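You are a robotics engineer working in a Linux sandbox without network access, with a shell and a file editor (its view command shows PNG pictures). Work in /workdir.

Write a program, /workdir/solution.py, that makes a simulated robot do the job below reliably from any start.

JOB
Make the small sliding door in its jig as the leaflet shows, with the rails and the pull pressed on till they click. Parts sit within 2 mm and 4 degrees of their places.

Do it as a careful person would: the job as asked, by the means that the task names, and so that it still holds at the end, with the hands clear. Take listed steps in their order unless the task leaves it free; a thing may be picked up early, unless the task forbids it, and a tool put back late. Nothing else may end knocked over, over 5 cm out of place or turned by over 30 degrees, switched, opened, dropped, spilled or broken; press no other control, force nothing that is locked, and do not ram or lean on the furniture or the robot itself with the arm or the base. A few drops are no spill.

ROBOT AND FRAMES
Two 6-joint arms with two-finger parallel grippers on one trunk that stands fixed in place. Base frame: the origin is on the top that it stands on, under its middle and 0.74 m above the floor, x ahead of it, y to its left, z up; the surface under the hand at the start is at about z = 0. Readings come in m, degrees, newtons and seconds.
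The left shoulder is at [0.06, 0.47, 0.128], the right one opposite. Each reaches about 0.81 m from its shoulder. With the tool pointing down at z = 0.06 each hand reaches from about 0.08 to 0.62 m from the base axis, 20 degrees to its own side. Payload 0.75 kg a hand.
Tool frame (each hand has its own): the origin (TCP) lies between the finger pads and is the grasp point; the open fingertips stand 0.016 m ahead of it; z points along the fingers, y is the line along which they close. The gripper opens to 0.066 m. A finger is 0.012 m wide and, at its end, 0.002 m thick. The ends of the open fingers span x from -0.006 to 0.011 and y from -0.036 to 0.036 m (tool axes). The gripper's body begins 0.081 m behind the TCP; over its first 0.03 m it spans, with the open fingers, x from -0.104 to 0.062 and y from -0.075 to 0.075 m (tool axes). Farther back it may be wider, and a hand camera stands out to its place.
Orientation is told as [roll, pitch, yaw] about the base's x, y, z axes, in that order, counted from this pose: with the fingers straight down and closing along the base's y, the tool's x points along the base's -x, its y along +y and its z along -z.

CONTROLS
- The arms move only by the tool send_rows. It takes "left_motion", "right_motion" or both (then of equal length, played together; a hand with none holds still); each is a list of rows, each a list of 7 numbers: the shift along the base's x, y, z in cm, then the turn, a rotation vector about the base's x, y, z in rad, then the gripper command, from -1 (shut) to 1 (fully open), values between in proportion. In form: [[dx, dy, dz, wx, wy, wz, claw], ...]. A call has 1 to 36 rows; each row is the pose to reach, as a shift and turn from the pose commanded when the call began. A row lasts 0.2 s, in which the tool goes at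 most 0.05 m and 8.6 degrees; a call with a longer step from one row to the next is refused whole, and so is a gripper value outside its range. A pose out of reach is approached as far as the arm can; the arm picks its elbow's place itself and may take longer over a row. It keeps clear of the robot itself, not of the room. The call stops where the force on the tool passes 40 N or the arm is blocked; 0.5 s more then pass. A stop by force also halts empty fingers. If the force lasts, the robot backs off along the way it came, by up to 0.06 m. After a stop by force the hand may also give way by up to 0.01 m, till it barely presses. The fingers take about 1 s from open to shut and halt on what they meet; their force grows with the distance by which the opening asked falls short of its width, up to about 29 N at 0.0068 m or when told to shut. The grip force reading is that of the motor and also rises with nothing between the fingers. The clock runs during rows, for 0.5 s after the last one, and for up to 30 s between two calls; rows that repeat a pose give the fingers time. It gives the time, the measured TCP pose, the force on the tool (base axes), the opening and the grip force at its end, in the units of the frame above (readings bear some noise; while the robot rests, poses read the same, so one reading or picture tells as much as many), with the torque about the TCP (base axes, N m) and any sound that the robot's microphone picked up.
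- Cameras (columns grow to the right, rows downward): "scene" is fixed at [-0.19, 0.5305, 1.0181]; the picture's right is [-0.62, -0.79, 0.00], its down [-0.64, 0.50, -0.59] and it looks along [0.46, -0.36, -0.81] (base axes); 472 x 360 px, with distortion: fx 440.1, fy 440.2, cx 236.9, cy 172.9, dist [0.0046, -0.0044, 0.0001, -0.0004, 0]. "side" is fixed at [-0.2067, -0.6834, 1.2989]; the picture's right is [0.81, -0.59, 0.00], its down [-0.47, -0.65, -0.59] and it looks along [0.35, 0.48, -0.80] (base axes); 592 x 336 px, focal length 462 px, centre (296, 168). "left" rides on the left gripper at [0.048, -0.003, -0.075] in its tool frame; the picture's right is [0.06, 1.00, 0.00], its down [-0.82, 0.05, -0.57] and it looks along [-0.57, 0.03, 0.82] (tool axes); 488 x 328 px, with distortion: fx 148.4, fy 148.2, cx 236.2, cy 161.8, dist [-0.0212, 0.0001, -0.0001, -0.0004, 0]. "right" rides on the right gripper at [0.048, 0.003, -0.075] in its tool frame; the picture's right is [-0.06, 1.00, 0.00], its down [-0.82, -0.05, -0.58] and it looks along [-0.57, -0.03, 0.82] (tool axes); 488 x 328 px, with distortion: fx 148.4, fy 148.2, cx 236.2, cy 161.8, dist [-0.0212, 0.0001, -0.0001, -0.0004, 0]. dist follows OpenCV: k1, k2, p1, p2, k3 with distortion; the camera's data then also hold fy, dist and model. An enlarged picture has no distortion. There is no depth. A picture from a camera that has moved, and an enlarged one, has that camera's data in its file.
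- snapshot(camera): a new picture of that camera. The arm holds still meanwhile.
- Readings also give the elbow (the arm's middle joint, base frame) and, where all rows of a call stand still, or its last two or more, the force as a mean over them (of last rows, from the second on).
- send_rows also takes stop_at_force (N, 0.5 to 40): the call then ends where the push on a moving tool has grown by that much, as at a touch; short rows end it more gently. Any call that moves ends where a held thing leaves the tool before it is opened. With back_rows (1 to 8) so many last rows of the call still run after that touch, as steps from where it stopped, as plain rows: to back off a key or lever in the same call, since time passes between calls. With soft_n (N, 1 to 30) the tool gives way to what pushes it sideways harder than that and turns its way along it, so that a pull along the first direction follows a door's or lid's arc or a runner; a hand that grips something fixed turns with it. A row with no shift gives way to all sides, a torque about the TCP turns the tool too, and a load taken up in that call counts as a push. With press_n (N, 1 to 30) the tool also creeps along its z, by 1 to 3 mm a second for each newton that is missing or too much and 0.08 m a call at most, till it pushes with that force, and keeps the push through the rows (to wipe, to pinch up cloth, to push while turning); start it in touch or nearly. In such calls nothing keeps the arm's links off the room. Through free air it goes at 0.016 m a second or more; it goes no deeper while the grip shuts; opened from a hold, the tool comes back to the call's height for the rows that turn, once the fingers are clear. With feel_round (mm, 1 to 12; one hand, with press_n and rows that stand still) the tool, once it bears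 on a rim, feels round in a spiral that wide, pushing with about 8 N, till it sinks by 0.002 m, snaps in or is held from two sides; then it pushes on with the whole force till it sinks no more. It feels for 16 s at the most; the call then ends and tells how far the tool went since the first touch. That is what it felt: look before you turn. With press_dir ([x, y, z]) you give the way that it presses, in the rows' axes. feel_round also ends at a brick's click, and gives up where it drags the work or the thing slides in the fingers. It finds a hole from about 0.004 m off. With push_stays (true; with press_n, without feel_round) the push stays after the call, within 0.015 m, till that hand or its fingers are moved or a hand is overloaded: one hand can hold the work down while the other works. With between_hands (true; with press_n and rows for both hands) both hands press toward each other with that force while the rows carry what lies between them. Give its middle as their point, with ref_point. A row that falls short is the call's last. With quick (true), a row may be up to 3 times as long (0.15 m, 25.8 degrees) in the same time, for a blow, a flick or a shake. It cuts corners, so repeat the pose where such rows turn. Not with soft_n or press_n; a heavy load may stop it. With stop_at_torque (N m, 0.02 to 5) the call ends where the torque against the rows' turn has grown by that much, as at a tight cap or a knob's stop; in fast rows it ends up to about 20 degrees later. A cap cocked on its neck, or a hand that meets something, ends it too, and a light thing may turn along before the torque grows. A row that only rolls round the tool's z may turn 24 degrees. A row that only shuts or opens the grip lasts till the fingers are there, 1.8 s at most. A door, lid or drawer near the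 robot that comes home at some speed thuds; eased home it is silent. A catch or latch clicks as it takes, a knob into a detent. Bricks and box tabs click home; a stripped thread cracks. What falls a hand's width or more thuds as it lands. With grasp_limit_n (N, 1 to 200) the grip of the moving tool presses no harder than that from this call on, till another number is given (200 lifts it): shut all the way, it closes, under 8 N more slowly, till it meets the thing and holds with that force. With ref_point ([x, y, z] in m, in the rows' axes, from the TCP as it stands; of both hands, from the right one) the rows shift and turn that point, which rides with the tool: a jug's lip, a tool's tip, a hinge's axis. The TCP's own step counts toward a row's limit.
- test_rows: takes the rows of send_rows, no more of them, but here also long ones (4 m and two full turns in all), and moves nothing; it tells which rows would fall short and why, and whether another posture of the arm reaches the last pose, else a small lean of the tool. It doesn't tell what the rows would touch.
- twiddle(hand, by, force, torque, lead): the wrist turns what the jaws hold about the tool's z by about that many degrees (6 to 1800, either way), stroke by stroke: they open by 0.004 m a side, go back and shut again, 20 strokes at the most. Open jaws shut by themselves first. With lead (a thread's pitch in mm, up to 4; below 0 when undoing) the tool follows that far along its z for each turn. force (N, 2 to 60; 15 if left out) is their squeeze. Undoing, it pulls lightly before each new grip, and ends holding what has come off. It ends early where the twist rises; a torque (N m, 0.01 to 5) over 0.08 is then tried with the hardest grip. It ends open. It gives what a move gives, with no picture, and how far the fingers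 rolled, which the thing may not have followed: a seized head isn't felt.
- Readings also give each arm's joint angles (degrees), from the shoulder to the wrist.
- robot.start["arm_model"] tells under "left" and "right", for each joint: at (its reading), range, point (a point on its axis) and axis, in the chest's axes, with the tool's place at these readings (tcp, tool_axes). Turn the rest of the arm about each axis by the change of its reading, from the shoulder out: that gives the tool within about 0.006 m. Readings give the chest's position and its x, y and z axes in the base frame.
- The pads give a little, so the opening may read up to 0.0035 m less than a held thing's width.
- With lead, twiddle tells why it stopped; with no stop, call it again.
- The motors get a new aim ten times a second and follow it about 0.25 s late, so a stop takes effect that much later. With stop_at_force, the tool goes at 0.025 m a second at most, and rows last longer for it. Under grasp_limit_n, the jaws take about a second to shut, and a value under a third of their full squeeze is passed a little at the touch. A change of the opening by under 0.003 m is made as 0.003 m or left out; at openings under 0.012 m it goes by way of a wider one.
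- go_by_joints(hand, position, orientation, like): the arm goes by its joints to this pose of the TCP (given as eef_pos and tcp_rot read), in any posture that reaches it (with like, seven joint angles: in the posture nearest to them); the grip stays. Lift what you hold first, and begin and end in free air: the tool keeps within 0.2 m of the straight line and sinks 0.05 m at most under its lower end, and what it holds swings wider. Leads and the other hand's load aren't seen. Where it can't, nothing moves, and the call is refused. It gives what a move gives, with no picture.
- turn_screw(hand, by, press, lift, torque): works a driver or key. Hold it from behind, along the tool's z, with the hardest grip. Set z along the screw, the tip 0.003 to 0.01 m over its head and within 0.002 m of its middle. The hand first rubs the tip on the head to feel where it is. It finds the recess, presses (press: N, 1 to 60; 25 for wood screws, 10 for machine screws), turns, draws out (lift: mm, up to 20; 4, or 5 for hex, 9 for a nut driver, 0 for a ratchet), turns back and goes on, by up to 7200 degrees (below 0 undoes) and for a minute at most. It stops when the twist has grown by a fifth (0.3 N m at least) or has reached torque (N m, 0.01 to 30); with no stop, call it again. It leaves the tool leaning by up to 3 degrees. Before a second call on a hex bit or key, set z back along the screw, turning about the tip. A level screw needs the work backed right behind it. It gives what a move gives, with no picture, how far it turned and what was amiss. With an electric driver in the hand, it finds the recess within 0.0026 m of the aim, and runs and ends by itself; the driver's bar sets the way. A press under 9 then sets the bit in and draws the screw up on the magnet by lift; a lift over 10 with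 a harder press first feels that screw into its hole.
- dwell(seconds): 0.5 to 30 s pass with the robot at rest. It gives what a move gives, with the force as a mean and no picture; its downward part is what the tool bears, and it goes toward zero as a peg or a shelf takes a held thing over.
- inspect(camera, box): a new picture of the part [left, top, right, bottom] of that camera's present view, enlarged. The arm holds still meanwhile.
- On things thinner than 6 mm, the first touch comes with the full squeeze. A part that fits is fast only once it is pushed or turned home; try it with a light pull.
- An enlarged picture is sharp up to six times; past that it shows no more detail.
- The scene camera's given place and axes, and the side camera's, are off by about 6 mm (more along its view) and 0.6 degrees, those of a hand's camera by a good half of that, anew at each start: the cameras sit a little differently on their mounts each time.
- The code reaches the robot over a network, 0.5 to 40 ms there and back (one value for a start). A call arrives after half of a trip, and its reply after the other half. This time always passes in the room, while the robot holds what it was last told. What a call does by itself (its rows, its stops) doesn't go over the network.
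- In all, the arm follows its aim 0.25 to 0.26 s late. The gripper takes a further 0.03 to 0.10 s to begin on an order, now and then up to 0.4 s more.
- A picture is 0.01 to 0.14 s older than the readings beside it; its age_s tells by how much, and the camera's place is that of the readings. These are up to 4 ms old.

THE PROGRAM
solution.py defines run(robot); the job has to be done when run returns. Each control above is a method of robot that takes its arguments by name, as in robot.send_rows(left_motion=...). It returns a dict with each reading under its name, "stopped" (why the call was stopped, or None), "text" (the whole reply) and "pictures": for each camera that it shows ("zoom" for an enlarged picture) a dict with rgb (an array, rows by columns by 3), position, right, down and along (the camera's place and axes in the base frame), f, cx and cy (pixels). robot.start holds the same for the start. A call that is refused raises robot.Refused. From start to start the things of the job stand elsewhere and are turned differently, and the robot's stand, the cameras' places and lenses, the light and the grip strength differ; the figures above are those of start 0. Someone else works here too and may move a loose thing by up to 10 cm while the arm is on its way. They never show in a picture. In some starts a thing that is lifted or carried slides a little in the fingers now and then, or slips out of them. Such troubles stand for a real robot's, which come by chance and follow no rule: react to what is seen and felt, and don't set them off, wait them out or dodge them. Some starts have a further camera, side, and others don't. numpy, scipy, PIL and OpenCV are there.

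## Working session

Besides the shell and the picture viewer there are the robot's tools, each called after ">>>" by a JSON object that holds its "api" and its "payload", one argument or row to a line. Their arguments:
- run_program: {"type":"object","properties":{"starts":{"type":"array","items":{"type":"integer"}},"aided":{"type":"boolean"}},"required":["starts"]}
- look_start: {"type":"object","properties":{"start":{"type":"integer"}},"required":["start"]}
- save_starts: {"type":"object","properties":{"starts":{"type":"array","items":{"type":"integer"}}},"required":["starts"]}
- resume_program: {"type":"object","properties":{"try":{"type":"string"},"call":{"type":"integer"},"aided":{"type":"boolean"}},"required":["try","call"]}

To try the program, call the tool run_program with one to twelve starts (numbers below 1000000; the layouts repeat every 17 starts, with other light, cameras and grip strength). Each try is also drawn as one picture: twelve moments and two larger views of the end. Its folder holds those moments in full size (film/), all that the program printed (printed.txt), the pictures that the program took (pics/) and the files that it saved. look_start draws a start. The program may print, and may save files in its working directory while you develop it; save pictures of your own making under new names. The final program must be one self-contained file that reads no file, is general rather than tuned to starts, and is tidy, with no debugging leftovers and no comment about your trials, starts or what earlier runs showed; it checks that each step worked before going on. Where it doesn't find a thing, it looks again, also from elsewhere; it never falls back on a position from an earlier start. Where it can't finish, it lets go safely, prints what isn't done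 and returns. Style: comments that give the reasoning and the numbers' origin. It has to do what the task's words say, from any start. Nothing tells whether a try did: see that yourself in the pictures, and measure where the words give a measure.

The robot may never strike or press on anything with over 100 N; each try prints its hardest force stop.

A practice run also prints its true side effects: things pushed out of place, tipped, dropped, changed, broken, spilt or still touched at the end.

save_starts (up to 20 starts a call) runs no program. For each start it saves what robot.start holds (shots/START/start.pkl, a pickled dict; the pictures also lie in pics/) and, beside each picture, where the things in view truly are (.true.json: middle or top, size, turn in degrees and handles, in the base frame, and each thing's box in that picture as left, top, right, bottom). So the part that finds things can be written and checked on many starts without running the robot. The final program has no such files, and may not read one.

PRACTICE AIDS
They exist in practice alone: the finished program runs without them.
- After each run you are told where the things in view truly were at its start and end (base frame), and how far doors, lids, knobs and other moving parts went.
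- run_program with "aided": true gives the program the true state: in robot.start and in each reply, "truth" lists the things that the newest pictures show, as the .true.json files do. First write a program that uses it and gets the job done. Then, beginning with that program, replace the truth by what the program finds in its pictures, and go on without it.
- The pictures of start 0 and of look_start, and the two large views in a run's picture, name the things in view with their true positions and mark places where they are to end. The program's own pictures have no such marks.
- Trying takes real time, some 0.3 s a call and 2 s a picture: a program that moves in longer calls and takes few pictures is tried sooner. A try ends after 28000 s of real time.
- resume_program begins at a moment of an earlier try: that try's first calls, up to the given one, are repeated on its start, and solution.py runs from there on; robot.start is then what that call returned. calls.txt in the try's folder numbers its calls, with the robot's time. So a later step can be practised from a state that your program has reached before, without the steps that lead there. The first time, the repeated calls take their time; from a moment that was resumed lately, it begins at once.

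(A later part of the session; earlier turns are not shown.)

```bash
cd /workdir/dev; ls; wc -l p*.py; cat build.sh; cat p5_job.py
```

```text
arm0.py
arm1.py
base.py
build.sh
chain0.py
door0.py
door1.py
doorhist.py
ed.py
ends.py
exp.py
f1.py
f2.py
fine.py
fing.py
fing2.py
fing3.py
geo0.py
heldhist.py
holes.py
j1.py
j2.py
jt.py
lay.py
leaf.py
leaf2.py
logs.py
mapchk.py
mkresume.py
mp.py
old
one.py
p1_vision.py
p2_shapes.py
p3_belief.py
p4_arm.py
p5_job.py
pegs.py
piv.py
pl.py
plot.py
rec.py
rec2.py
refit.py
replay.py
res.py
stiff.py
tr.py
v.py
v1.py
v2.py
z.py
zchk.py
zz.py
  303 p1_vision.py
  264 p2_shapes.py
  166 p3_belief.py
  296 p4_arm.py
  649 p5_job.py
   13 pegs.py
   14 piv.py
   17 pl.py
   12 plot.py
 1734 total
#!/bin/bash
cd /workdir/dev
if [ "$1" = final ]; then cat p[1-9]_*.py | grep -v '#DEV' > ../solution.py; else cat p[1-9]_*.py $1 rec2.py > ../solution.py; fi
python -m py_compile ../solution.py && wc -l ../solution.py


# ---------------------------------------------------------------- the job

# The leaflet's steps, each with the places of its parts in the door's frame.
STEPS = [(BLUE_STRIP, [flat(0, 0.0282, RECESS_Z)]),
         (RED_STRIP, [flat(0, -0.0282, RECESS_Z)]),
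         (LONG_RAIL, [flat(0, y, CORE[2]) for y in (-0.0618, 0.0618)]),
         (SHORT_RAIL, [flat(x, 0, CORE[2], np.pi / 2) for x in (-0.140, 0.140)]),
         (PULL, [flat(HOLE_X, 0, CORE[2] - PULL.boss)])]
# Fingertips (x, y, z), heading and lean of the left hand for pictures that together cover its half of the table.
OVERVIEWS = [(0.25, 0.08, 0.30, 0, 0), (0.24, 0.08, 0.22, 0, 18), (0.30, 0.15, 0.28, -90, 0),
             (0.32, 0.50, 0.30, -90, 0), (0.24, 0.30, 0.27, 0, 18), (0.30, 0.30, 0.30, 0, -20)]
MEETING = np.array([0.27, 0, 0.22])  # where the hands pass a rail: between mast and leaflet, well over the table
HOVER = 0.04  # height of the last look; lower down, the part's own shadow merges with its outline
ASKEW = spread([2, 2, 3], [3, 1.5, 1])  # how a part may lie that was let go in its place
HOPELESS = 60  # the cost of a plan that is some 5 cm out of reach or would strike something
TRIES = 8  # for each part

Plan = namedtuple("Plan", "cost arm grip goal direct")


class Part:
    """The part that is being worked on. Its pose is kept in the base frame or, while it is held, in the tool's."""

    def __init__(self, belief, kind, T, cov):
        self.belief, self.kind, self.upturned = belief, kind, False
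        self.rest(T, cov)

    def rest(self, T, cov, holder=None):
        self.anchor, self.holder = T, holder
        self.belief.renew("part", self.about_grip(cov))

    def reverse(self):
        """Swaps the part's ends."""
        self.anchor = self.anchor @ flat(0, 0, 0, np.pi)
        self.belief.scale("part", np.array([-1, -1, 1, -1, -1, 1]))

    def about_grip(self, cov):
        """A held part turns about the fingertips, a lying one about its middle."""
        lever = adjoint(pose(carry(inv(self.anchor), TIP))) if self.holder else np.eye(6)
        return lever @ cov @ lever.T

    def where(self, mean):
        T = self.anchor @ from_vec(mean["part"])
        return self.holder.now.tool(mean) @ T if self.holder else T

    @property
    def pose(self):
        return self.where(self.belief.mean)

    @property
    def held(self):
        return self.anchor @ from_vec(self.belief.mean["part"])


def lying_flat(mm, degrees):
    """The spread of a part on a level surface. That gives its height far better than any picture does."""
    return spread([mm, mm, 0.2], [0.15, 0.15, degrees])


class Job:
    def __init__(self, robot):
        self.belief, self.obstacles = Belief(), Obstacles()
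        self.arms = [Arm(robot, side, self.belief, self.obstacles) for side in ("right", "left")]
        self.anchor = None  # the jig's pose as first found
        self.table = None  # the map of the table, for as long as it can be trusted
        self.fitted = []  # (kind, place) of the parts that are on the door
        self.origin, self.place = None, None  # where the present part was picked up, and where it is to go
        self.blocked = []  # where something was in the fingertips' way
        self.upset = set()  # the kinds of which a part may have fallen
        self.setbacks = dict.fromkeys(KINDS, 0)
        self.variety = np.random.default_rng(0)

    def jig_at(self, mean):
        return self.anchor @ from_vec(mean["jig"])

    def door_at(self, mean):
        return self.jig_at(mean) @ from_vec(mean["core"])

    @property
    def door(self):
        return self.door_at(self.belief.mean)

    def off(self, part, goal):
        return to_vec(inv(self.door @ goal) @ part.pose)

    def on_door(self, kind, T):
        spine = carry(inv(self.door) @ T, line((-kind.size[0], 0, 0), (kind.size[0], 0, 0)))
        return np.all(np.abs(spine[:, :2]) < JIG[:2], 1).any()

    def use(self, arm):
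        for other in self.arms:
            if other is not arm:
                other.park()

    # ---- seeing

    def see(self, arm, pictures, where, model, share, surprise=None):
        """Fits a body's edges and takes the fit into the belief, if at least that share of the edges is found.

        surprise names a block and a spread: what may have moved unforeseen if the body isn't where it was expected.
        """
        def seen(mean):
            return inv(arm.now.camera(mean)) @ where(mean)

        def fitted():
            expected, cov = self.belief.predict(seen, names)
            return Fit(pictures, model, expected, 2 * cov)

        names = arm.names + [name for name in ("jig", "core", "part") if name in self.belief.mean]
        fit, before = fitted(), self.belief.cov.copy()
        first = fit.share()  #DEV
        if surprise and fit.share() < 0.88:
            self.belief.loosen(*surprise)
            other = fitted()
            if other.share() > max(share, fit.share() + 0.1):
                fit = other
            else:
                self.belief.cov = before
        note('fit', fit=fit, what=where.__name__, good=fit.share() >= share and first == fit.share(), share=(first, fit.share()), d=to_vec(inv(seen(self.belief.mean)) @ fit.T) * U)  #DEV
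        if fit.share() < share:
            return None
        self.belief.update(seen, names, fit)
        return fit

    def see_door(self, arm, pictures, part=None):
        """Fits the door with its jig, so that their edges aren't mixed up; the jig alone then shows the core's shift."""
        def model(eye):
            jig = inv(from_vec(self.belief.mean["core"]))
            edges = core_edges() + [edge.moved(jig, "jig", 0.8 * MM) for edge in jig_edges(eye)]
            for number, (kind, place) in enumerate(self.fitted):
                for edge in kind.edges(carry(inv(place), eye)):
                    edge = edge.moved(place, str(number), LOOSE if isinstance(kind, Strip) else 0.2 * MM)
                    middle = edge.points.mean(0)
                    # Of a rail only the outer top edges stand out; the others lie in shadow or against the joint.
                    if isinstance(kind, Strip) or (middle[2] > CORE[2] + MM and any(np.abs(middle[:2]) > CORE[:2] - MM)):
                        edges.append(edge)
            return edges, boxes

        boxes = {str(number): bulk(kind.size, place, MM) for number, (kind, place) in enumerate(self.fitted)}
        if part:
            boxes["part"] = bulk(part.kind.size, inv(self.door) @ part.pose, 1.5 * MM)
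        fit = self.see(arm, pictures, self.door_at, model, 0.45, ((arm.side, "play"), spread(3, 1)))
        boxes["core"] = bulk(CORE, np.eye(4), 0)
        if fit:
            self.see(arm, pictures, self.jig_at, lambda eye: (jig_edges(eye), boxes), 0.6)
        return fit

    def see_part(self, arm, pictures, part, surprise=lying_flat(8, 3)):
        black = isinstance(part.kind, Rail)
        share, ends = (0.4, 0.2) if part.kind is RED_STRIP else (0.5, 0.35)  # white blossoms break up its outline

        def model(eye):
            edges = part.kind.edges(eye)
            if black and not part.holder:
                edges = [edge.moved(np.eye(4), edge.name, SHADE) for edge in edges]
            rails = [bulk(kind.size, inv(part.pose) @ self.door @ place, MM, as_backdrop=black)
                     for kind, place in self.fitted if isinstance(kind, Rail)]
            return edges, dict(enumerate(rails))

        fit = self.see(arm, pictures, part.where, model, share, ("part", part.about_grip(surprise)))
        # The long sides would fit just as well if the part had been moved along its length.
        return fit if fit and (part.kind is PULL or fit.share("end") > ends) else None

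    def find_door(self, arm, picture):
        """Finds the jig in one overview; the pull's hole tells which end is which."""
        for _, T in TableMap([(picture, arm.camera)]).jigs()[:2]:
            fits = [Fit([picture], lambda eye: (jig_edges(eye) + core_edges(), {}),
                        inv(arm.camera) @ T @ flat(0, 0, 0, turn), spread([6, 6, 12], 3)) for turn in (0, np.pi)]
            fit = max(fits, key=lambda fit: fit.share("hole"))
            if fit.share() > 0.45 and fit.hit.sum() > 50 and fit.share("hole") > 0.5:
                T = arm.camera @ fit.T
                self.anchor = flat(*T[:2, 3], 0, yaw_of(T))
                self.belief.renew("jig", spread([50, 50, 0], [0, 0, 10]))
                self.belief.renew("core", spread([1, 1, 0], [0, 0, 0.4]))
                self.belief.update(lambda mean: inv(arm.now.camera(mean)) @ self.jig_at(mean), arm.names + ["jig"], fit)
                return

    def survey(self):
        """Maps the table with both hands' cameras. Seeing the jig from all these postures calibrates the arms."""
        views, first = [], self.anchor is None
        for arm in self.arms:
            self.use(arm)
            for number, overview in enumerate(OVERVIEWS):
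                # Later surveys look from a little elsewhere, so that gloss and the hand's shadow fall differently.
                x, y, z, heading, lean = overview + self.variety.uniform(-1, 1, 5) * (0.02, 0.03, 0, 15, 0) * (not first)
                arm.travel(hand_pose((x, y * arm.chain.sign, z), heading * DEG * arm.chain.sign, lean * DEG))
                if first and number in (0, 4):
                    arm.find_fingers()
                picture = arm.picture()
                if self.anchor is None:
                    self.find_door(arm, picture)
                else:
                    self.see_door(arm, [picture])
                views.append((picture, arm.now))
        if self.anchor is None:
            raise Trouble("the jig wasn't found")
        self.table = TableMap([(picture, posture.camera(self.belief.mean)) for picture, posture in views])
        self.obstacles.leaflets = self.table.leaflet() or self.obstacles.leaflets
        note('leaflet', at=[to_vec(T) * U for T in self.obstacles.leaflets], door=to_vec(self.door) * U); keep_map(self.table)  #DEV

    def look(self, arm, part, heading, aside):
        """Looks at a lying part from above the end that is behind the hand, or from as near there as the arm gets."""
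        options = []
        for back, up, share in itertools.product((0, -0.04, -0.08, 0.04), (0, 0.04), (1, 0.5)):
            tip = (-max(0.01, part.kind.size[0] - 0.06) - back, aside * share, 0.085 + up)
            tool = flat(*part.pose[:3, 3], heading) @ hand_pose(tip, 0)
            cost = (abs(back) + up) / 0.05 - share + self.strain(arm, arm.reachable(tool), FULL_STRETCH)
            options.append((cost, tool))
        self.use(arm)
        arm.travel(min(options, key=lambda option: option[0])[1])
        pictures = arm.pictures()
        if self.on_door(part.kind, part.pose):
            self.see_door(arm, pictures, part)
        return pictures

    def look_twice(self, arm, part, heading):
        """Looks from either side, which also tells how high and how level the part lies."""
        pictures = self.look(arm, part, heading, -0.055)
        camera = inv(self.door) @ arm.camera
        later = self.look(arm, part, heading, 0.055)
        for picture in pictures:
            picture.since = inv(self.door @ camera) @ arm.camera
        return pictures + later

    def view(self, arm, part, heading, fallen=False):
        """Measures a lying part; one that may have fallen can lie aslant, and a rail on any of its faces."""
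        kind = part.kind
        pictures = self.look_twice(arm, part, heading) if fallen else self.look(arm, part, heading, 0)
        standing = fallen and isinstance(kind, Rail) and kind.fit_on_edge(pictures, inv(arm.camera) @ part.pose)
        if standing:
            self.topple(arm, arm.camera @ standing.T @ flat(0, 0, 2 * kind.size[1]), heading)
            raise Trouble(f"the {kind.name} stood on its edge")
        fit = self.see_part(arm, pictures, part, spread(8, [*kind.tilt, 3]) if fallen else lying_flat(8, 3))
        if fallen: note('lies', kind=part.kind.name, at=to_vec(inv(self.door) @ part.pose) * U)  #DEV
        if not fit:
            raise Trouble(f"the {kind.name} isn't where it was expected")
        if fallen and isinstance(kind, Rail):
            part.upturned = kind.lies_upturned(pictures, fit.T)
        return pictures, fit.T

    def locate(self, kind, places):
        """The next part of this kind, confirmed and measured from close by."""
        found = self.table.parts(kind, [(other, self.door @ place) for other, place in self.fitted], self.obstacles)
        note('seen', kind=kind.name, at=[np.r_[score * 100, to_vec(T)[[0, 1, 5]] * U[[0, 1, 5]]] for score, T in found])  #DEV
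        found = [raised(T, CORE[2] if self.on_door(kind, T) else kind.rest_z) for _, T in found]
        # Of the likeliest ones, one that lies loose on the door goes first, since it is in the way.
        found[:len(places)] = sorted(found[:len(places)],
                                     key=lambda T: (not self.on_door(kind, T), self.plans(kind, T, places)[0].cost))
        for T in found:
            plan = self.plans(kind, T, places)[0]
            if plan.cost > HOPELESS:
                continue
            part = Part(self.belief, kind, T, lying_flat(9, 4))
            may_have_fallen = self.on_door(kind, T) or kind in self.upset
            try:
                pictures, seen = self.view(plan.arm, part, heading_of(T @ plan.grip), may_have_fallen)
            except Trouble:
                continue
            if isinstance(kind, Strip) and kind.lies_reversed(pictures, seen):
                part.reverse()
            self.table.taken.append((kind, T))
            return part
        raise Trouble(f"no {kind.name} was found within reach")

    def sight(self, arm, part, door=True):
        """Measures how a part sits in the fingers, and where the door is under it."""
        pictures = arm.pictures()
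        self.belief.loosen("part", part.about_grip(spread([0.3, 0.05, 1], [0.2, 1, 0.05])))
        # Between the pads a part can only slide and pivot in their plane.
        if not self.see_part(arm, pictures, part, spread([4, 0.3, 4], [1, 5, 0.3])):
< truncated lines 342-424 >
....tool) @ part.pose
        along, _, up, _, pitch, _ = to_vec(grip @ held)
        if kind.tip_z - up > kind.size[2] - MM:
            self.blocked.append(carry(part.pose @ grip, TIP))
            raise Trouble(f"the fingers can't get down beside the {kind.name}")
        arm.ease()
        arm.grip(0)
        if isinstance(kind, Rail) and arm.holds(kind.size[2]):
            self.topple(arm)
            raise Trouble(f"the {kind.name} stood on its edge")
        if not arm.holds(2 * kind.size[1]):
            raise Trouble(f"the fingers missed the {kind.name}")
        note('gripped', w=arm.now.opening, miss=to_vec(grip @ held) * U, tip=carry(inv(held), TIP) * 1000)  #DEV
        # The closing fingers centre the part and square it up, so only the errors in their plane remain.
        held = inv(grip) @ pose((along, 0, up), (0, pitch, 0)) if kind.period else shifted(held, (0, -held[1, 3], 0))
        part.rest(held, spread([3 if isinstance(kind, Rail) else 1, 1, 1], [1, 1, 0.5]), arm)
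        arm.load, self.origin = part, part.pose
        arm.rise()
        self.sight(arm, part, door=False)

    def topple(self, arm, top, heading):
        """Tips over a rail that stands on its edge: shut fingertips draw its top sideways, and at 11 mm it falls."""
        tool = hand_pose(top[:3, 3], heading)
        arm.travel(raised(tool, HOVER))
        arm.grip(0)
        if arm.steer(raised(tool, 0.006)):
            arm.sink(top[2, 3] - 0.01, pose(TIP))
            arm.drag(top[:3, 1] * self.variety.choice((-0.016, 0.016)))
        self.withdraw(arm)

    def turn_over(self, part):
        """Passes an upturned rail to the other hand, which takes it from the opposite side, 3 cm farther along.

        A hand tilts only while it faces the other one; tilting and turning at once could flip its wrist over.
        """
        def facing(arm, distance, lean=0.0):
            return hand_pose(MEETING + (0, distance * arm.chain.sign, 0), -90 * DEG * arm.chain.sign, lean)

        giver, clear = part.holder, pose((0, 0, -0.06))
        taker = next(arm for arm in self.arms if arm is not giver)
        x, heading = carry(inv(part.held), TIP)[0], heading_of(inv(part.held))
        grip = hand_pose((x - np.copysign(0.03, x), 0, -2 * MM), heading - wrap(heading, np.pi))
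        for arm in giver, taker:
            arm.travel(facing(arm, 0.2))
        try:
            giver.move(facing(giver, 0, -90 * DEG))
            goal = part.pose @ pose((0, 0, part.kind.size[2]), (np.pi, 0, 0)) @ grip
            taker.move(goal @ clear)
            taker.steer(goal @ clear)
            taker.steer(goal)
            note('meet', miss=gap(goal, taker.tool) * U, j=taker.now.angles / DEG, g=giver.now.angles / DEG); taker.picture()  #DEV
            taker.grip(0)
            if not taker.holds(2 * part.kind.size[1]):
                raise Trouble(f"the other hand missed the {part.kind.name}")
            giver.load, taker.load, part.upturned = None, part, False
            part.rest(inv(grip), spread([8, 1, 8], [1, 4, 0.5]), taker)
            self.origin = self.door @ self.destination(part.kind, part.pose, taker, grip, []).goal
        finally:
            for arm in sorted(self.arms, key=lambda arm: arm is part.holder):
                if not arm.load:
                    arm.grip(FULL_OPENING)
                    arm.move(arm.tool @ clear, step=0.01)
                arm.move(facing(arm, 0.2 if arm.load else 0.3))
        self.use(taker)
        taker.travel(raised(self.origin, 1.5 * HOVER) @ grip)
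        self.sight(taker, part)

    def lower(self, part, arm, touch):
        """Brings a held part down to a pose in the door's frame."""
        # Right over its place, a short rail would hide the door's end from the camera, and the pull its hole.
        inward = -0.025 * np.sign(touch[0, 3]) * (part.kind is SHORT_RAIL)
        tool = self.door @ shifted(touch, (inward, 0, HOVER)) @ inv(part.held)
        arm.travel(tool @ pose((-0.02 * (part.kind is PULL), 0, 0)))
        self.sight(arm, part)
        if not arm.steer(arm.over(self.door @ touch, 0.012), part.held):
            raise Trouble(f"the {part.kind.name} can't be brought over its place")
        arm.sink(touch[2, 3] + 0.006, part.held)
        arm.align(self.door @ touch, part.held, part.kind.size[0] * bool(part.kind.period), 0.5 * MM)
        note('hover', d=self.off(part, touch) * U)  #DEV
        arm.sink(touch[2, 3], part.held)
        note('touch', d=self.off(part, touch) * U, push=arm.now.push)  #DEV

    def put(self, part, plan):
        kind, arm, goal = part.kind, plan.arm, plan.goal
        if isinstance(kind, Strip):
            # The fingers find no room in the recess: the strip drops in from just above, a little toward its own wall.
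            drop = kind.travel + 2 * MM - min(0, carry(inv(part.held), TIP)[2])
            above = shifted(goal, (0, -0.6 * MM * kind.notch_side, drop))
            self.lower(part, arm, above)
            arm.align(self.door @ raised(above, self.off(part, above)[2]), part.held, kind.size[0], 0.6 * MM)
        elif not plan.direct:
            self.lower(part, arm, goal)
        elif kind is PULL:
            # The fingers reach under the flange, so they only start the plug in the hole; let go, it drops the rest.
            self.lower(part, arm, raised(goal, kind.travel))
            arm.sink(CORE[2] + MM, pose(TIP))
        else:
            self.insert(part, arm, goal)
        note('down', d=self.off(part, goal) * U, push=arm.now.push, k=arm.clicked)  #DEV
        if plan.direct:
            part.rest(self.door @ raised(goal, kind.travel / 4), ASKEW)
        else:
            part.rest(self.door @ goal, lying_flat(3, 2))
        self.release(arm)

    def insert(self, part, arm, goal):
        """Gets a rail onto its pegs and presses it down as hard as the grip allows."""
        def astray():
            return np.linalg.norm(self.off(part, goal)[:2]) > 4.5 * MM

        def entered():
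            return arm.clicked or (self.off(part, goal)[2] < PEG_HEIGHT / 2 and not astray())

        for _ in range(3):
            self.lower(part, arm, raised(goal, part.kind.travel))
            arm.sink(goal[2, 3] - 0.01, part.held, 12)
            note('light', d=self.off(part, goal) * U, push=arm.now.push, k=arm.clicked)  #DEV
            for _ in range(2):  # a short rail may catch twice: on the long rails and on its pegs
                if not entered() and not astray():
                    arm.feel(3)
                    note('felt', d=self.off(part, goal) * U, push=arm.now.push, k=arm.clicked)  #DEV
            if entered():
                break
            arm.back_off()
        else:
            raise Trouble(f"the {part.kind.name} won't go down into its place")
        # Above 22 N a rail would slide in the fingers. Twisting lets its far end find the second peg.
        for twist in (0, 0.7, -1.4, 2.1, -2.8, 1.4):
            if not arm.clicked:
                arm.bend(np.eye(6)[5] * twist * DEG)
                arm.sink(goal[2, 3] - 0.01, part.held, 22)
                note('twist', d=self.off(part, goal) * U, push=arm.now.push, k=arm.clicked)  #DEV

    def release(self, arm):
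        arm.load = None
        arm.ease()
        arm.grip(min(FULL_OPENING, arm.now.opening + 0.014))  # no wider, with other parts close by
        arm.rise()
        arm.grip(FULL_OPENING)
        if self.anchor is not None:
            self.belief.loosen("core", spread([0.7, 0.7, 0], [0, 0, 0.2]))

    def touch(self, point, yaw):
        """Sets shut fingertips on a point of the door, with the arm that does it most easily."""
        tips, options = pose(TIP), []
        for arm, turn in itertools.product(self.arms, (0, np.pi)):
            tool = hand_pose(point, yaw + turn)
            cost = self.strain(arm, self.door @ tool, 0.54) + 0.1 * abs(arm.chain.roll(self.door @ tool))
            options.append((cost + 0.5 * arm.parked, arm, tool))
        _, arm, tool = min(options, key=lambda option: option[0])
        self.use(arm)
        arm.travel(self.door @ raised(tool, HOVER))
        if not self.see_door(arm, [arm.picture()]):
            raise Trouble("the door can't be made out")
        arm.grip(0)
        if not arm.steer(arm.over(self.door @ tool @ tips, 0.012), tips):
            raise Trouble("the fingertips can't get over the door")
        arm.align(self.door @ tool @ tips, tips, 0, MM)
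        arm.sink(RECESS_Z - 0.01, tips)
        return arm

    def withdraw(self, arm):
        arm.back_off()
        self.release(arm)

    def press(self, part):
        """Presses a part that sits in its place, unless it has clicked already; tells whether it has clicked."""
        if not self.clicked:
            kind, (x, y) = part.kind, (inv(self.door) @ part.pose)[:2, 3]
            arm = self.touch((x, y, CORE[2] + kind.size[2]), yaw_of(self.place) * bool(kind.period))
            # The fingertips stand in the pull's cup. If it has tipped on the hole's rim, they are some 7 mm too high.
            for _ in range(3):
                note('pressed', at=carry(inv(self.door @ self.place) @ arm.tool, TIP) * 1000, push=arm.now.push)  #DEV
                if kind is PULL and carry(arm.tool, TIP)[2] > self.place[2, 3] + kind.floor_z + 4 * MM:
                    arm.feel(6)
                    arm.sink(0, pose(TIP))
                else: break  #DEV
            arm.sink(0, pose(TIP), FIRM)
            note('pressed', at=carry(inv(self.door @ self.place) @ arm.tool, TIP) * 1000, push=arm.now.push, k=arm.clicked)  #DEV
            self.withdraw(arm)
            self.belief.loosen("part", ASKEW)
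        return self.clicked

    def settle(self, part):
        """Slides a strip with the fingertips till it lies flat in the recess, along its own wall."""
        kind, place, outward = part.kind, self.place, -part.kind.notch_side
        for _ in range(6):
            off = carry(inv(self.door @ place) @ part.pose, corners(kind)) - corners(kind)
            note('settle', off=off * 1000)  #DEV
            ends = off.reshape(2, 2, 3).mean(1)
            level = off[:, 2].max() < 2 * MM  # a corner on the recess's rim would be 4 mm high
            if level and np.abs(ends[:, :2]).max() < 1.3 * MM and min(ends[:, 1] * outward) > -0.4 * MM:
                return True
            ways = (0, 0.5 * MM * outward) - ends[:, :2]
            worse = np.abs(ways[:, 1]).argmax()
            x, way = (0.16 * worse - 0.08, ways[worse]) if np.ptp(ways[:, 1]) > 2 * MM else (0, ways.mean(0))
            arm = self.touch(carry(place, (x, 0, kind.size[2] + 0.002)), 0)
            arm.drag(self.door[:3, :2] @ way * (1 + 1.5 * MM / np.linalg.norm(way)))
            heading = heading_of(arm.tool)
            self.withdraw(arm)
            part.rest(part.pose, ASKEW)
            self.view(arm, part, heading, twice=True)
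        return False

    def nearly_at(self, part, places):
        for place in places:
            off = inv(self.door @ place) @ part.pose
            turn = wrap(yaw_of(off), part.kind.period) if part.kind.period else 0
            if np.linalg.norm(off[:2, 3]) + abs(turn) * part.kind.size[0] < part.kind.nearly:
                return place
        return None

    def install(self, kind, places):
        """Brings one part to one of these places; a rail or the pull is there once it has clicked."""
        part = self.locate(kind, places)
        for _ in range(4):
            self.place = None if part.upturned else self.nearly_at(part, places)
            if self.place is not None and (self.settle(part) if isinstance(kind, Strip) else self.press(part)):
                return
            plan = self.choose(part, places)
            note('plan', kind=kind.name, cost=plan.cost, arm=plan.arm.side, at=to_vec(part.pose) * U, grip=to_vec(plan.grip @ DOWN) * U, goal=to_vec(plan.goal)[[0, 1, 5]] * U[[0, 1, 5]], direct=plan.direct)  #DEV
            self.pick(part, plan.arm, plan.grip)
            if part.upturned:
                self.turn_over(part)
            plan = self.destination(kind, part.pose, part.holder, inv(part.held), places)
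            self.place = plan.goal
            self.put(part, plan)
            heading = heading_of(plan.arm.tool)
            if plan.direct and not isinstance(kind, Strip) and self.press(part):
                return
            self.view(plan.arm, part, heading, fallen=plan.direct)
        raise Trouble(f"the {kind.name} doesn't stay where it is put")

    @property
    def clicked(self):
        return any(arm.clicked for arm in self.arms)

    def let_go(self, arm):
        """Lays a held part back where it was picked up, or failing that straight down, and lifts the hand clear."""
        with suppress(Trouble):
            arm.ease()
            if arm.load:
                arm.travel(raised(self.origin, 0.025) @ inv(arm.load.held))
                arm.steer(self.origin, arm.load.held, 4 * MM)
                arm.load = None
        with suppress(Trouble):
            if arm.load:
                arm.sink(0, pose(TIP))
        with suppress(Trouble):
            if not arm.parked:
                self.release(arm)

    def missing(self):
        """The steps that are left, each with its free places."""
        steps = [(kind, [place for place in places
                         if all(np.linalg.norm((place - done)[:3, 3]) > MM for _, done in self.fitted)])
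                 for kind, places in STEPS]
        if 0 < self.setbacks[RED_STRIP] <= self.setbacks[BLUE_STRIP]:
            steps[:2] = steps[1::-1]  # a fallen red strip may hide the blue one from its second check
        return [(kind, places) for kind, places in steps if places]

    def attempt(self, kind, places):
        """One go at the next part. After any trouble the table is mapped anew, since things may have moved."""
        for arm in self.arms:
            arm.clicked = False
        try:
            if self.table is None:
                self.survey()
            self.install(kind, places)
        except Trouble as trouble:
            print(f"Setback: {trouble}.")
            note('TROUBLE', why=trouble)  #DEV
            self.table = None
            for arm in self.arms:
                self.let_go(arm)
            if not self.clicked:
                self.setbacks[kind] += 1
                self.upset.add(kind)
                if kind is RED_STRIP:
                    self.fitted = []  # the blue strip lies loose as yet, so it is checked again
                return
        note('DONE', kind=kind.name)  #DEV
        self.fitted.append((kind, self.place))
        self.setbacks[kind] = 0


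def run(robot):
    job = Job(robot)
    while job.missing() and max(job.setbacks.values()) < TRIES:
        job.attempt(*job.missing()[0])
    for arm in job.arms:
        with suppress(Trouble):
            arm.park()
    left = [kind.name for kind, places in job.missing() for _ in places]
    print("Not done: " + ", ".join(left) + "." if left else "The door is assembled.")
```

```bash
cd /workdir/dev; sed -n 235,345p p5_job.py
```

```text
        fit = self.see_part(arm, pictures, part, spread(8, [*kind.tilt, 3]) if fallen else lying_flat(8, 3))
        if fallen: note('lies', kind=part.kind.name, at=to_vec(inv(self.door) @ part.pose) * U)  #DEV
        if not fit:
            raise Trouble(f"the {kind.name} isn't where it was expected")
        if fallen and isinstance(kind, Rail):
            part.upturned = kind.lies_upturned(pictures, fit.T)
        return pictures, fit.T

    def locate(self, kind, places):
        """The next part of this kind, confirmed and measured from close by."""
        found = self.table.parts(kind, [(other, self.door @ place) for other, place in self.fitted], self.obstacles)
        note('seen', kind=kind.name, at=[np.r_[score * 100, to_vec(T)[[0, 1, 5]] * U[[0, 1, 5]]] for score, T in found])  #DEV
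        found = [raised(T, CORE[2] if self.on_door(kind, T) else kind.rest_z) for _, T in found]
        # Of the likeliest ones, one that lies loose on the door goes first, since it is in the way.
        found[:len(places)] = sorted(found[:len(places)],
                                     key=lambda T: (not self.on_door(kind, T), self.plans(kind, T, places)[0].cost))
        for T in found:
            plan = self.plans(kind, T, places)[0]
            if plan.cost > HOPELESS:
                continue
            part = Part(self.belief, kind, T, lying_flat(9, 4))
            may_have_fallen = self.on_door(kind, T) or kind in self.upset
            try:
                pictures, seen = self.view(plan.arm, part, heading_of(T @ plan.grip), may_have_fallen)
            except Trouble:
                continue
            if isinstance(kind, Strip) and kind.lies_reversed(pictures, seen):
                part.reverse()
            self.table.taken.append((kind, T))
            return part
        raise Trouble(f"no {kind.name} was found within reach")

    def sight(self, arm, part, door=True):
        """Measures how a part sits in the fingers, and where the door is under it."""
        pictures = arm.pictures()
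        self.belief.loosen("part", part.about_grip(spread([0.3, 0.05, 1], [0.2, 1, 0.05])))
        # Between the pads a part can only slide and pivot in their plane.
        if not self.see_part(arm, pictures, part, spread([4, 0.3, 4], [1, 5, 0.3])):
            raise Trouble(f"the {part.kind.name} isn't in the fingers as it should be")
        note('held', tip=carry(inv(part.held), TIP) * 1000, turn=to_vec(DOWN @ part.held)[3:] / DEG)  #DEV
        if door and not self.see_door(arm, pictures, part):
            raise Trouble("the door can't be made out")

    # ---- planning

    def strain(self, arm, tool, stretch):
        """A cost that sets in beyond this stretch, beyond 140 degrees of roll, or within 25 mm of an obstacle."""
        over = [(arm.chain.stretch(tool) - stretch) / 0.02, (abs(arm.chain.roll(tool)) - 140 * DEG) / (20 * DEG),
                (0.025 - self.obstacles.room([tool], HAND_BALLS)[0]) / 0.02]
        return 3 * np.sum(np.maximum(over, 0) ** 3)

    def finger_room(self, kind, T, grip):
        """The opening for a grip: narrowed, till 4 mm a side are left, if a finger would come down on the jig."""
        opening = kind.opening
        while opening > 2 * kind.size[1] + 9 * MM and not self.on_door(kind, T):
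            backs = TIP + np.array([(-1, -1, 0), (-1, 1, 0), (1, -1, 0), (1, 1, 0)]) * (0.008, opening / 2 + 0.008, 0)
            if not np.all(np.abs(carry(inv(self.door) @ T @ grip, backs)[:, :2]) < JIG[:2] + POCKET_GAP, 1).any():
                break
            opening -= 2 * MM
        return opening

    def destination(self, kind, T, arm, grip, places):
        """The best goal for a part taken from pose T with this grip.

        Where this arm or this grip won't do for its place, it is laid on the middle of the door, within reach of both.
        """
        tip, lean = carry(grip, TIP), np.arccos(min(1, -grip[2, 2]))
        # Pressing needs an upright hand, fingertips that don't stand out below and have room beside the other rails,
        # and the near end in the camera's view.
        able = isinstance(kind, Strip) or (lean < 10 * DEG and tip[2] > kind.tip_z - 5 * MM
                                           and (kind is PULL or kind.size[0] - abs(tip[0]) > 0.02)
                                           and kind.size[0] - tip @ grip[:3, 0] < 0.061)
        goals = [(place, True) for place in places if able]
        if not isinstance(kind, Strip):
            midway = np.clip(inv(self.door)[0, 3], -0.06, 0.045) * (kind is not LONG_RAIL)
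            goals.append((flat(midway, 0, CORE[2]), False))
        plans = []
        for (place, direct), turn in itertools.product(goals, np.arange(0, 2 * np.pi, kind.period or np.pi / 4)):
            goal = place @ flat(0, 0, 0, turn)
            tool = self.door @ goal @ grip
            swing = abs(arm.chain.roll(tool) - arm.chain.roll(T @ grip)) + abs(arm.chain.roll(tool))
            cost = self.strain(arm, tool, 0.563) if direct else self.strain(arm, tool, 0.575) + 4
            plans.append(Plan(cost + 0.1 * swing, arm, grip, goal, direct))
        return min(plans, key=lambda plan: plan.cost)

    def plans(self, kind, T, places):
        """The ways to take a part at pose T onto the door, cheapest first. A grip is the tool in the part's frame."""
        headings = np.arange(0, 2 * np.pi, np.pi if kind.period else np.pi / 4)
        plans = []
        for arm, heading, back, lean in itertools.product(self.arms, headings, kind.grips, (0, -15, 15, -30, 30)):
            grip = flat(0, 0, 0, heading) @ hand_pose((-back, 0, kind.tip_z + 0.005 * abs(lean) * DEG), 0, lean * DEG)
            cost = self.strain(arm, T @ grip, 0.575) + abs(back - kind.grips[0]) / 0.03 + abs(lean) / 20
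            cost += (kind.opening - self.finger_room(kind, T, grip)) / (2 * MM)
            cost += 4 * sum(np.linalg.norm(carry(T @ grip, TIP) - spot) < 0.02 for spot in self.blocked)
            cost += self.variety.uniform(0, max(0, self.setbacks[kind] - 1))  # what failed twice isn't just repeated
            plan = self.destination(kind, T, arm, grip, places) if cost < HOPELESS else Plan(1, arm, grip, None, False)
            plans.append(plan._replace(cost=plan.cost + cost))
        return sorted(plans, key=lambda plan: plan.cost)

    def choose(self, part, places):
        """The cheapest plan that the robot's own check allows."""
        for plan in self.plans(part.kind, part.pose, places)[:40]:
            if plan.cost < HOPELESS:
                self.use(plan.arm)
                if plan.arm.allows(part.pose @ plan.grip):
                    return plan
        raise Trouble(f"the {part.kind.name} lies out of reach")

    # ---- doing

    def pick(self, part, arm, grip):
```

```bash
cd /workdir/dev; cat p1_vision.py
```

```text
import itertools
from collections import namedtuple
from contextlib import suppress

import cv2
import numpy as np
from scipy.spatial.transform import Rotation

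MM = 1e-3
DEG = np.pi / 180
GAMMA = 2.2


# ---------------------------------------------------------------- poses (4 x 4 matrices)

def pose(place=(0, 0, 0), turn=(0, 0, 0)):
    """The pose with this place and this rotation vector."""
    T = np.eye(4)
    T[:3, :3] = cv2.Rodrigues(np.array(turn, float))[0]
    T[:3, 3] = place
    return T


def flat(x, y, z=0.0, yaw=0.0):
    return pose((x, y, z), (0, 0, yaw))


def inv(T):
    out = np.eye(4)
    out[:3, :3] = T[:3, :3].T
    out[:3, 3] = -out[:3, :3] @ T[:3, 3]
    return out


def from_vec(d):
    return pose(d[:3], d[3:])


def to_vec(T):
    return np.r_[T[:3, 3], Rotation.from_matrix(T[:3, :3]).as_rotvec()]


def carry(T, points):
    return np.asarray(points, float) @ T[:3, :3].T + T[:3, 3]


def gap(goal, T):
    """The shift and the turn, along the outer frame's axes, that take T to the goal."""
    return np.r_[goal[:3, 3] - T[:3, 3], to_vec(goal @ inv(T))[3:]]


def shifted(T, shift, turn=(0, 0, 0)):
    """T shifted, and turned about its own origin, along the outer frame's axes."""
    out = pose(turn=turn) @ T
    out[:3, 3] = T[:3, 3] + shift
    return out


def raised(T, height):
    return shifted(T, (0, 0, height))


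def yaw_of(T):
    return np.arctan2(T[1, 0], T[0, 0])


def wrap(angle, period=2 * np.pi):
    return (angle + period / 2) % period - period / 2


def adjoint(T):
    """Re-expresses a small motion given in frame T in the frame that T is given in."""
    R, (x, y, z) = T[:3, :3], T[:3, 3]
    out = np.kron(np.eye(2), R)
    out[:3, 3:] = np.array([[0, -z, y], [z, 0, -x], [-y, x, 0]]) @ R
    return out


def spread(mm, degrees):
    """Covariance of a pose; each argument is one deviation or three."""
    return np.diag(np.r_[np.ones(3) * mm * MM, np.ones(3) * degrees * DEG] ** 2)


# ---------------------------------------------------------------- pictures and edges

class Picture:
    def __init__(self, data):
        self.rgb = np.asarray(data["rgb"], np.float32)
        self.size = np.array(self.rgb.shape[1::-1])
        self.f = np.array([data["f"], data.get("fy", data["f"])])
        self.centre = np.array([data["cx"], data["cy"]]) - 0.5  # counted from the first pixel's middle
        self.dist = np.array(data.get("dist", np.zeros(5)), float)
        self.given = np.eye(4)
        self.given[:3, :3] = Rotation.from_matrix(np.c_[data["right"], data["down"], data["along"]]).as_matrix()
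        self.given[:3, 3] = data["position"]
        self.blind = np.zeros(self.rgb.shape[:2], np.uint8)
        self.since = np.eye(4)  # how the camera has moved since it took the picture

    def project(self, points):
        """Pixels of points given in the camera's frame."""
        points = carry(self.since, points)
        xy = points[..., :2] / np.maximum(points[..., 2:], 1e-3)
        k1, k2, p1, p2, _ = self.dist
        x, y = np.clip(xy[..., 0], -3, 3), np.clip(xy[..., 1], -3, 3)
        r2 = np.minimum(x * x + y * y, 9.0)  # the lens formula folds back far outside the picture
        skew = np.stack([2 * p1 * x * y + p2 * (r2 + 2 * x * x), p1 * (r2 + 2 * y * y) + 2 * p2 * x * y], -1)
        return (xy * (1 + k1 * r2 + k2 * r2 * r2)[..., None] + skew) * self.f + self.centre

    def depth(self, points):
        return carry(self.since, points)[..., 2]

    def open_at(self, uv):
        col, row = np.moveaxis(np.clip(np.rint(uv), 0, self.size - 1).astype(int), -1, 0)
        return self.blind[row, col] == 0

    def shows(self, points):
        uv = self.project(points)
        return (self.depth(points) > 0.01) & np.all((uv >= 3) & (uv <= self.size - 4), -1) & self.open_at(uv)

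    def colours(self, uv):
        uv = np.asarray(uv, np.float32)
        rows = uv.reshape(len(uv), -1, 2)
        got = cv2.remap(self.rgb, rows, None, cv2.INTER_CUBIC, borderMode=cv2.BORDER_REPLICATE)
        return got.reshape(*uv.shape[:-1], 3)


class Edge:
    """A line on a body across which a mix of (red, green, blue, greatest, least) rises toward `side`.

    Of two mixes either may show it. `slack` is how far the real line may lie from this one.
    """

    floor = -np.inf

    def __init__(self, name, points, side, mix, contrast, slack=0.1 * MM):
        self.name, self.points, self.contrast, self.slack = name, np.asarray(points, float), contrast, slack
        self.side = np.broadcast_to(np.asarray(side, float), self.points.shape)
        self.mix = np.broadcast_to(mix, (2, 5))

    def moved(self, T, name, slack):
        return type(self)(name, carry(T, self.points), self.side @ T[:3, :3].T, self.mix, self.contrast, slack)


class HueEdge(Edge):
    """All that lacks the hue counts alike; else a dark joint beside the edge would make a second step."""

    floor = 0.0


def line(a, b):
    return np.linspace(a, b, max(8, int(np.linalg.norm(np.subtract(b, a)) / (0.5 * MM))))


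def hidden(points, eye, boxes):
    """Which points one of the boxes (pose, half sizes, as backdrop too) hides from the eye."""
    out = np.zeros(len(points), bool)
    for T, half, as_backdrop in boxes:
        start = carry(inv(T), points)
        way = carry(inv(T), eye) - start + 1e-12
        a, b = (-half - start) / way, (half - start) / way
        enter, leave = np.minimum(a, b).max(1), np.maximum(a, b).min(1)
        out |= (enter < leave) & (enter < 1) & ((leave > 0) | as_backdrop)
    return out


class Probes:
    """Short search lines across a body's edges, about every 7 pixels, for the body at pose T in the camera.

    Of pictures that share a viewpoint, the first that shows a stretch of an edge is used for it.
    """

    def __init__(self, pictures, T, model):
        self.pictures, rows = pictures, []
        eyes = [tuple(inv(picture.since @ T)[:3, 3]) for picture in pictures]
        for eye, sources in itertools.groupby(range(len(pictures)), eyes.__getitem__):
            eye, sources = np.array(eye), list(sources)
            edges, boxes = model(eye)
            for edge in edges:
                seen = carry(T, edge.points)
                left = ~hidden(edge.points, eye, [box for name, box in boxes.items() if name != edge.name])
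                for source in sources:
                    picture, stretch = pictures[source], len(rows)
                    uv, shown = picture.project(seen), left & picture.shows(seen)
                    run = np.r_[0, np.cumsum(np.linalg.norm(np.diff(uv, axis=0), axis=1))]
                    index = np.flatnonzero(shown & (run > 3) & (run < run[-1] - 3))  # corners are blurred
                    index = index[np.unique(run[index] // 7, return_index=True)[1]]
                    slacks = edge.slack * picture.f[0] / picture.depth(seen[index])
                    rows += [(source, stretch, edge, edge.points[i], edge.side[i], uv[i + 1] - uv[i - 1], slack)
                             for i, slack in zip(index, slacks)]
                    left &= ~shown
        self.count = len(rows)
        if not rows:
            return
        rows.sort(key=lambda row: row[0])
        self.source, self.stretch, edges, self.points, side, along, self.slack = map(np.array, zip(*rows))
        self.names, self.mix, self.contrast, self.floor = (np.array([getattr(edge, key) for edge in edges])
                                                           for key in ("name", "mix", "contrast", "floor"))
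        self.uv = self.each(Picture.project, carry(T, self.points))
        self.along = along / np.linalg.norm(along, axis=1, keepdims=True)
        self.normal = self.along @ np.array([[0.0, 1], [-1, 0]])
        self.normal *= np.where(self.offsets(T, 1e-4 * side) < 0, -1, 1)[:, None]
        self.slope = np.stack([self.offsets(T @ from_vec(1e-5 * d)) * 1e5 for d in np.eye(6)], 1)

    def each(self, method, values):
        return np.concatenate([method(self.pictures[n], values[self.source == n]) for n in np.unique(self.source)])

    def offsets(self, T, shift=0.0):
        return np.sum((self.each(Picture.project, carry(T, self.points + shift)) - self.uv) * self.normal, 1)

    def steps(self, reach, most):
        """Offsets (pixels; nan for none) of the strongest fitting colour steps within reach of each probe."""
        across = np.arange(-np.ceil(reach.max()) - 2, np.ceil(reach.max()) + 2.1, 0.5)
        uv = self.uv[:, None] + across[:, None] * self.normal[:, None]
        rgb = np.mean([self.each(Picture.colours, uv + s * self.along[:, None]) for s in (-2, -1, 0, 1, 2)], 0)
        light = rgb.max(2, keepdims=True)
        rgb = np.dstack([rgb, light, rgb.min(2)])
        value = np.einsum("pak,pmk->pam", rgb, self.mix)
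        strength = ((value[:, 4:] - value[:, :-4]) / (np.maximum(light[:, 4:], light[:, :-4]) + 25))[:, 1:-1]
        # The lens blurs light, not pixel values, so a step is placed on the values with the gamma taken out.
        linear = np.einsum("pak,pmk->pam", np.maximum(rgb, 0) ** GAMMA, self.mix * np.abs(self.mix) ** (GAMMA - 1))
        linear = np.maximum(linear, self.floor[:, None, None])
        rise = linear[:, 4:] - linear[:, :-4]
        left, mid, right = rise[:, :-2], rise[:, 1:-1], rise[:, 2:]
        place = across[3:-3, None] + 0.25 * (right - left) / np.maximum(2 * mid - left - right, 1e-6)
        fits = (mid >= left) & (mid > right) & (strength > self.contrast[:, None, None])
        fits &= (np.abs(place) <= reach[:, None, None]) & self.each(Picture.open_at, uv[:, 3:-3])[..., None]
        strength, place = (strength * fits).reshape(self.count, -1), place.reshape(self.count, -1)
        best = np.argsort(-strength, 1)[:, :most]
        strength, place = np.take_along_axis(strength, best, 1), np.take_along_axis(place, best, 1)
        return np.where(strength > 0, place, np.nan), strength


def consensus(probes, mean, cov, noise):
    """The small motion that lays most probes on colour steps: a beam search, one Kalman update per probe."""
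    deviation = np.sqrt(np.einsum("pi,ij,pj->p", probes.slope, cov, probes.slope))
    places, strengths = probes.steps(np.clip(3 * deviation + np.abs(probes.slope @ mean) + 2, 3, 60), 6)
    order = np.random.default_rng(0).permutation(probes.count)
    rank = np.array([np.sum(probes.stretch[order[:k]] == probes.stretch[i]) for k, i in enumerate(order)])
    means, covs, scores = mean[None], cov[None], np.zeros(1)
    to_pixels = np.linalg.qr(probes.slope, "r").T / np.sqrt(probes.count)
    for i in order[np.argsort(rank, kind="stable")][:90]:  # the edges take turns, so short ones count too
        found = ~np.isnan(places[i])
        if not found.any():
            continue
        gain = covs @ probes.slope[i]
        variance = gain @ probes.slope[i] + noise ** 2 + probes.slack[i] ** 2
        miss = places[i, found] - (means @ probes.slope[i])[:, None]
        odds = 3.5 + 0.7 * np.log(strengths[i, found] / probes.contrast[i]).clip(0, 1.5)
        odds = odds - 0.5 * (miss ** 2 / variance[:, None] + np.log(variance)[:, None])
        table = scores[:, None] + np.c_[np.zeros(len(scores)), odds]
        parent, choice = np.unravel_index(np.argsort(-table, axis=None)[:400], table.shape)
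        share = ((choice > 0) / variance[parent])[:, None] * gain[parent]
        means = means[parent] + share * miss[parent, choice - 1][:, None]
        covs = covs[parent] - share[:, :, None] * gain[parent][:, None]
        # Of guesses that are alike in place and in certainty only the best stays, or they would crowd out the others.
        keys = np.c_[means @ to_pixels / noise, np.linalg.slogdet(covs)[1] / 4].round()
        kept = np.sort(np.unique(keys, axis=0, return_index=True)[1])[:120]
        means, covs, scores = means[kept], covs[kept], table[parent, choice][kept]
    return means[0]


class Fit:
    """A body's pose T in the camera's frame, from its edges and an expected pose with covariance cov.

    model(eye) gives the edges and the hiding boxes for an eye point, all in the body's frame. The pictures' own
    evidence is kept as weighted equations `slope @ motion = miss` about T.
    """

    def __init__(self, pictures, model, expected, cov):
        self.T, self.hit, self.names = expected, np.zeros(1, bool), np.array([""])
        for noise in (1.5, 1.0, 0.7, None, None):
            probes = Probes(pictures, self.T, model)
            if probes.count < 8:
                return
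            mean = to_vec(inv(self.T) @ expected)
            motion = consensus(probes, mean, cov, noise) if noise else self.polish(probes, mean, cov)
            self.T = self.T @ from_vec(motion)
        stray = to_vec(inv(expected) @ self.T)
        self.hit &= stray @ np.linalg.solve(cov, stray) < 25  # five deviations away lie the edges of something else

    def share(self, name=None):
        """The share of the probes, or of those on the edges of that name, that found their edge."""
        hit = self.hit if name is None else self.hit[self.names == name]
        return hit.sum() / max(len(hit), 1)

    def polish(self, probes, mean, cov):
        near = np.hypot(1, 2 * probes.slack)  # pixels within which a step counts as the edge
        places = probes.steps(1 + near, 1)[0][:, 0]
        seen, places = ~np.isnan(places), np.nan_to_num(places)
        # Blur and shade shift a whole edge at once, so an edge counts as 4 readings at most,
        # each good to 0.25 pixel and the edge's slack.
        trust = np.minimum(1, 4 / np.maximum(np.bincount(probes.stretch, seen), 1))[probes.stretch]
        trust = trust / (0.25 ** 2 + probes.slack ** 2)
        prior, motion = np.linalg.inv(cov), np.zeros(6)
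        for width in (1.0, 0.8, 0.6, 0.6):
            weight = seen * trust / (1 + ((places - probes.slope @ motion) / (width * near)) ** 4)
            motion = np.linalg.solve(prior + (probes.slope.T * weight) @ probes.slope,
                                     prior @ mean + probes.slope.T @ (weight * places))
        miss = places - probes.slope @ motion
        self.slope, self.miss = probes.slope * np.sqrt(weight)[:, None], miss * np.sqrt(weight)
        self.hit, self.names = seen & (np.abs(miss) < near), probes.names
        self.probes = probes  #DEV
        return motion
```

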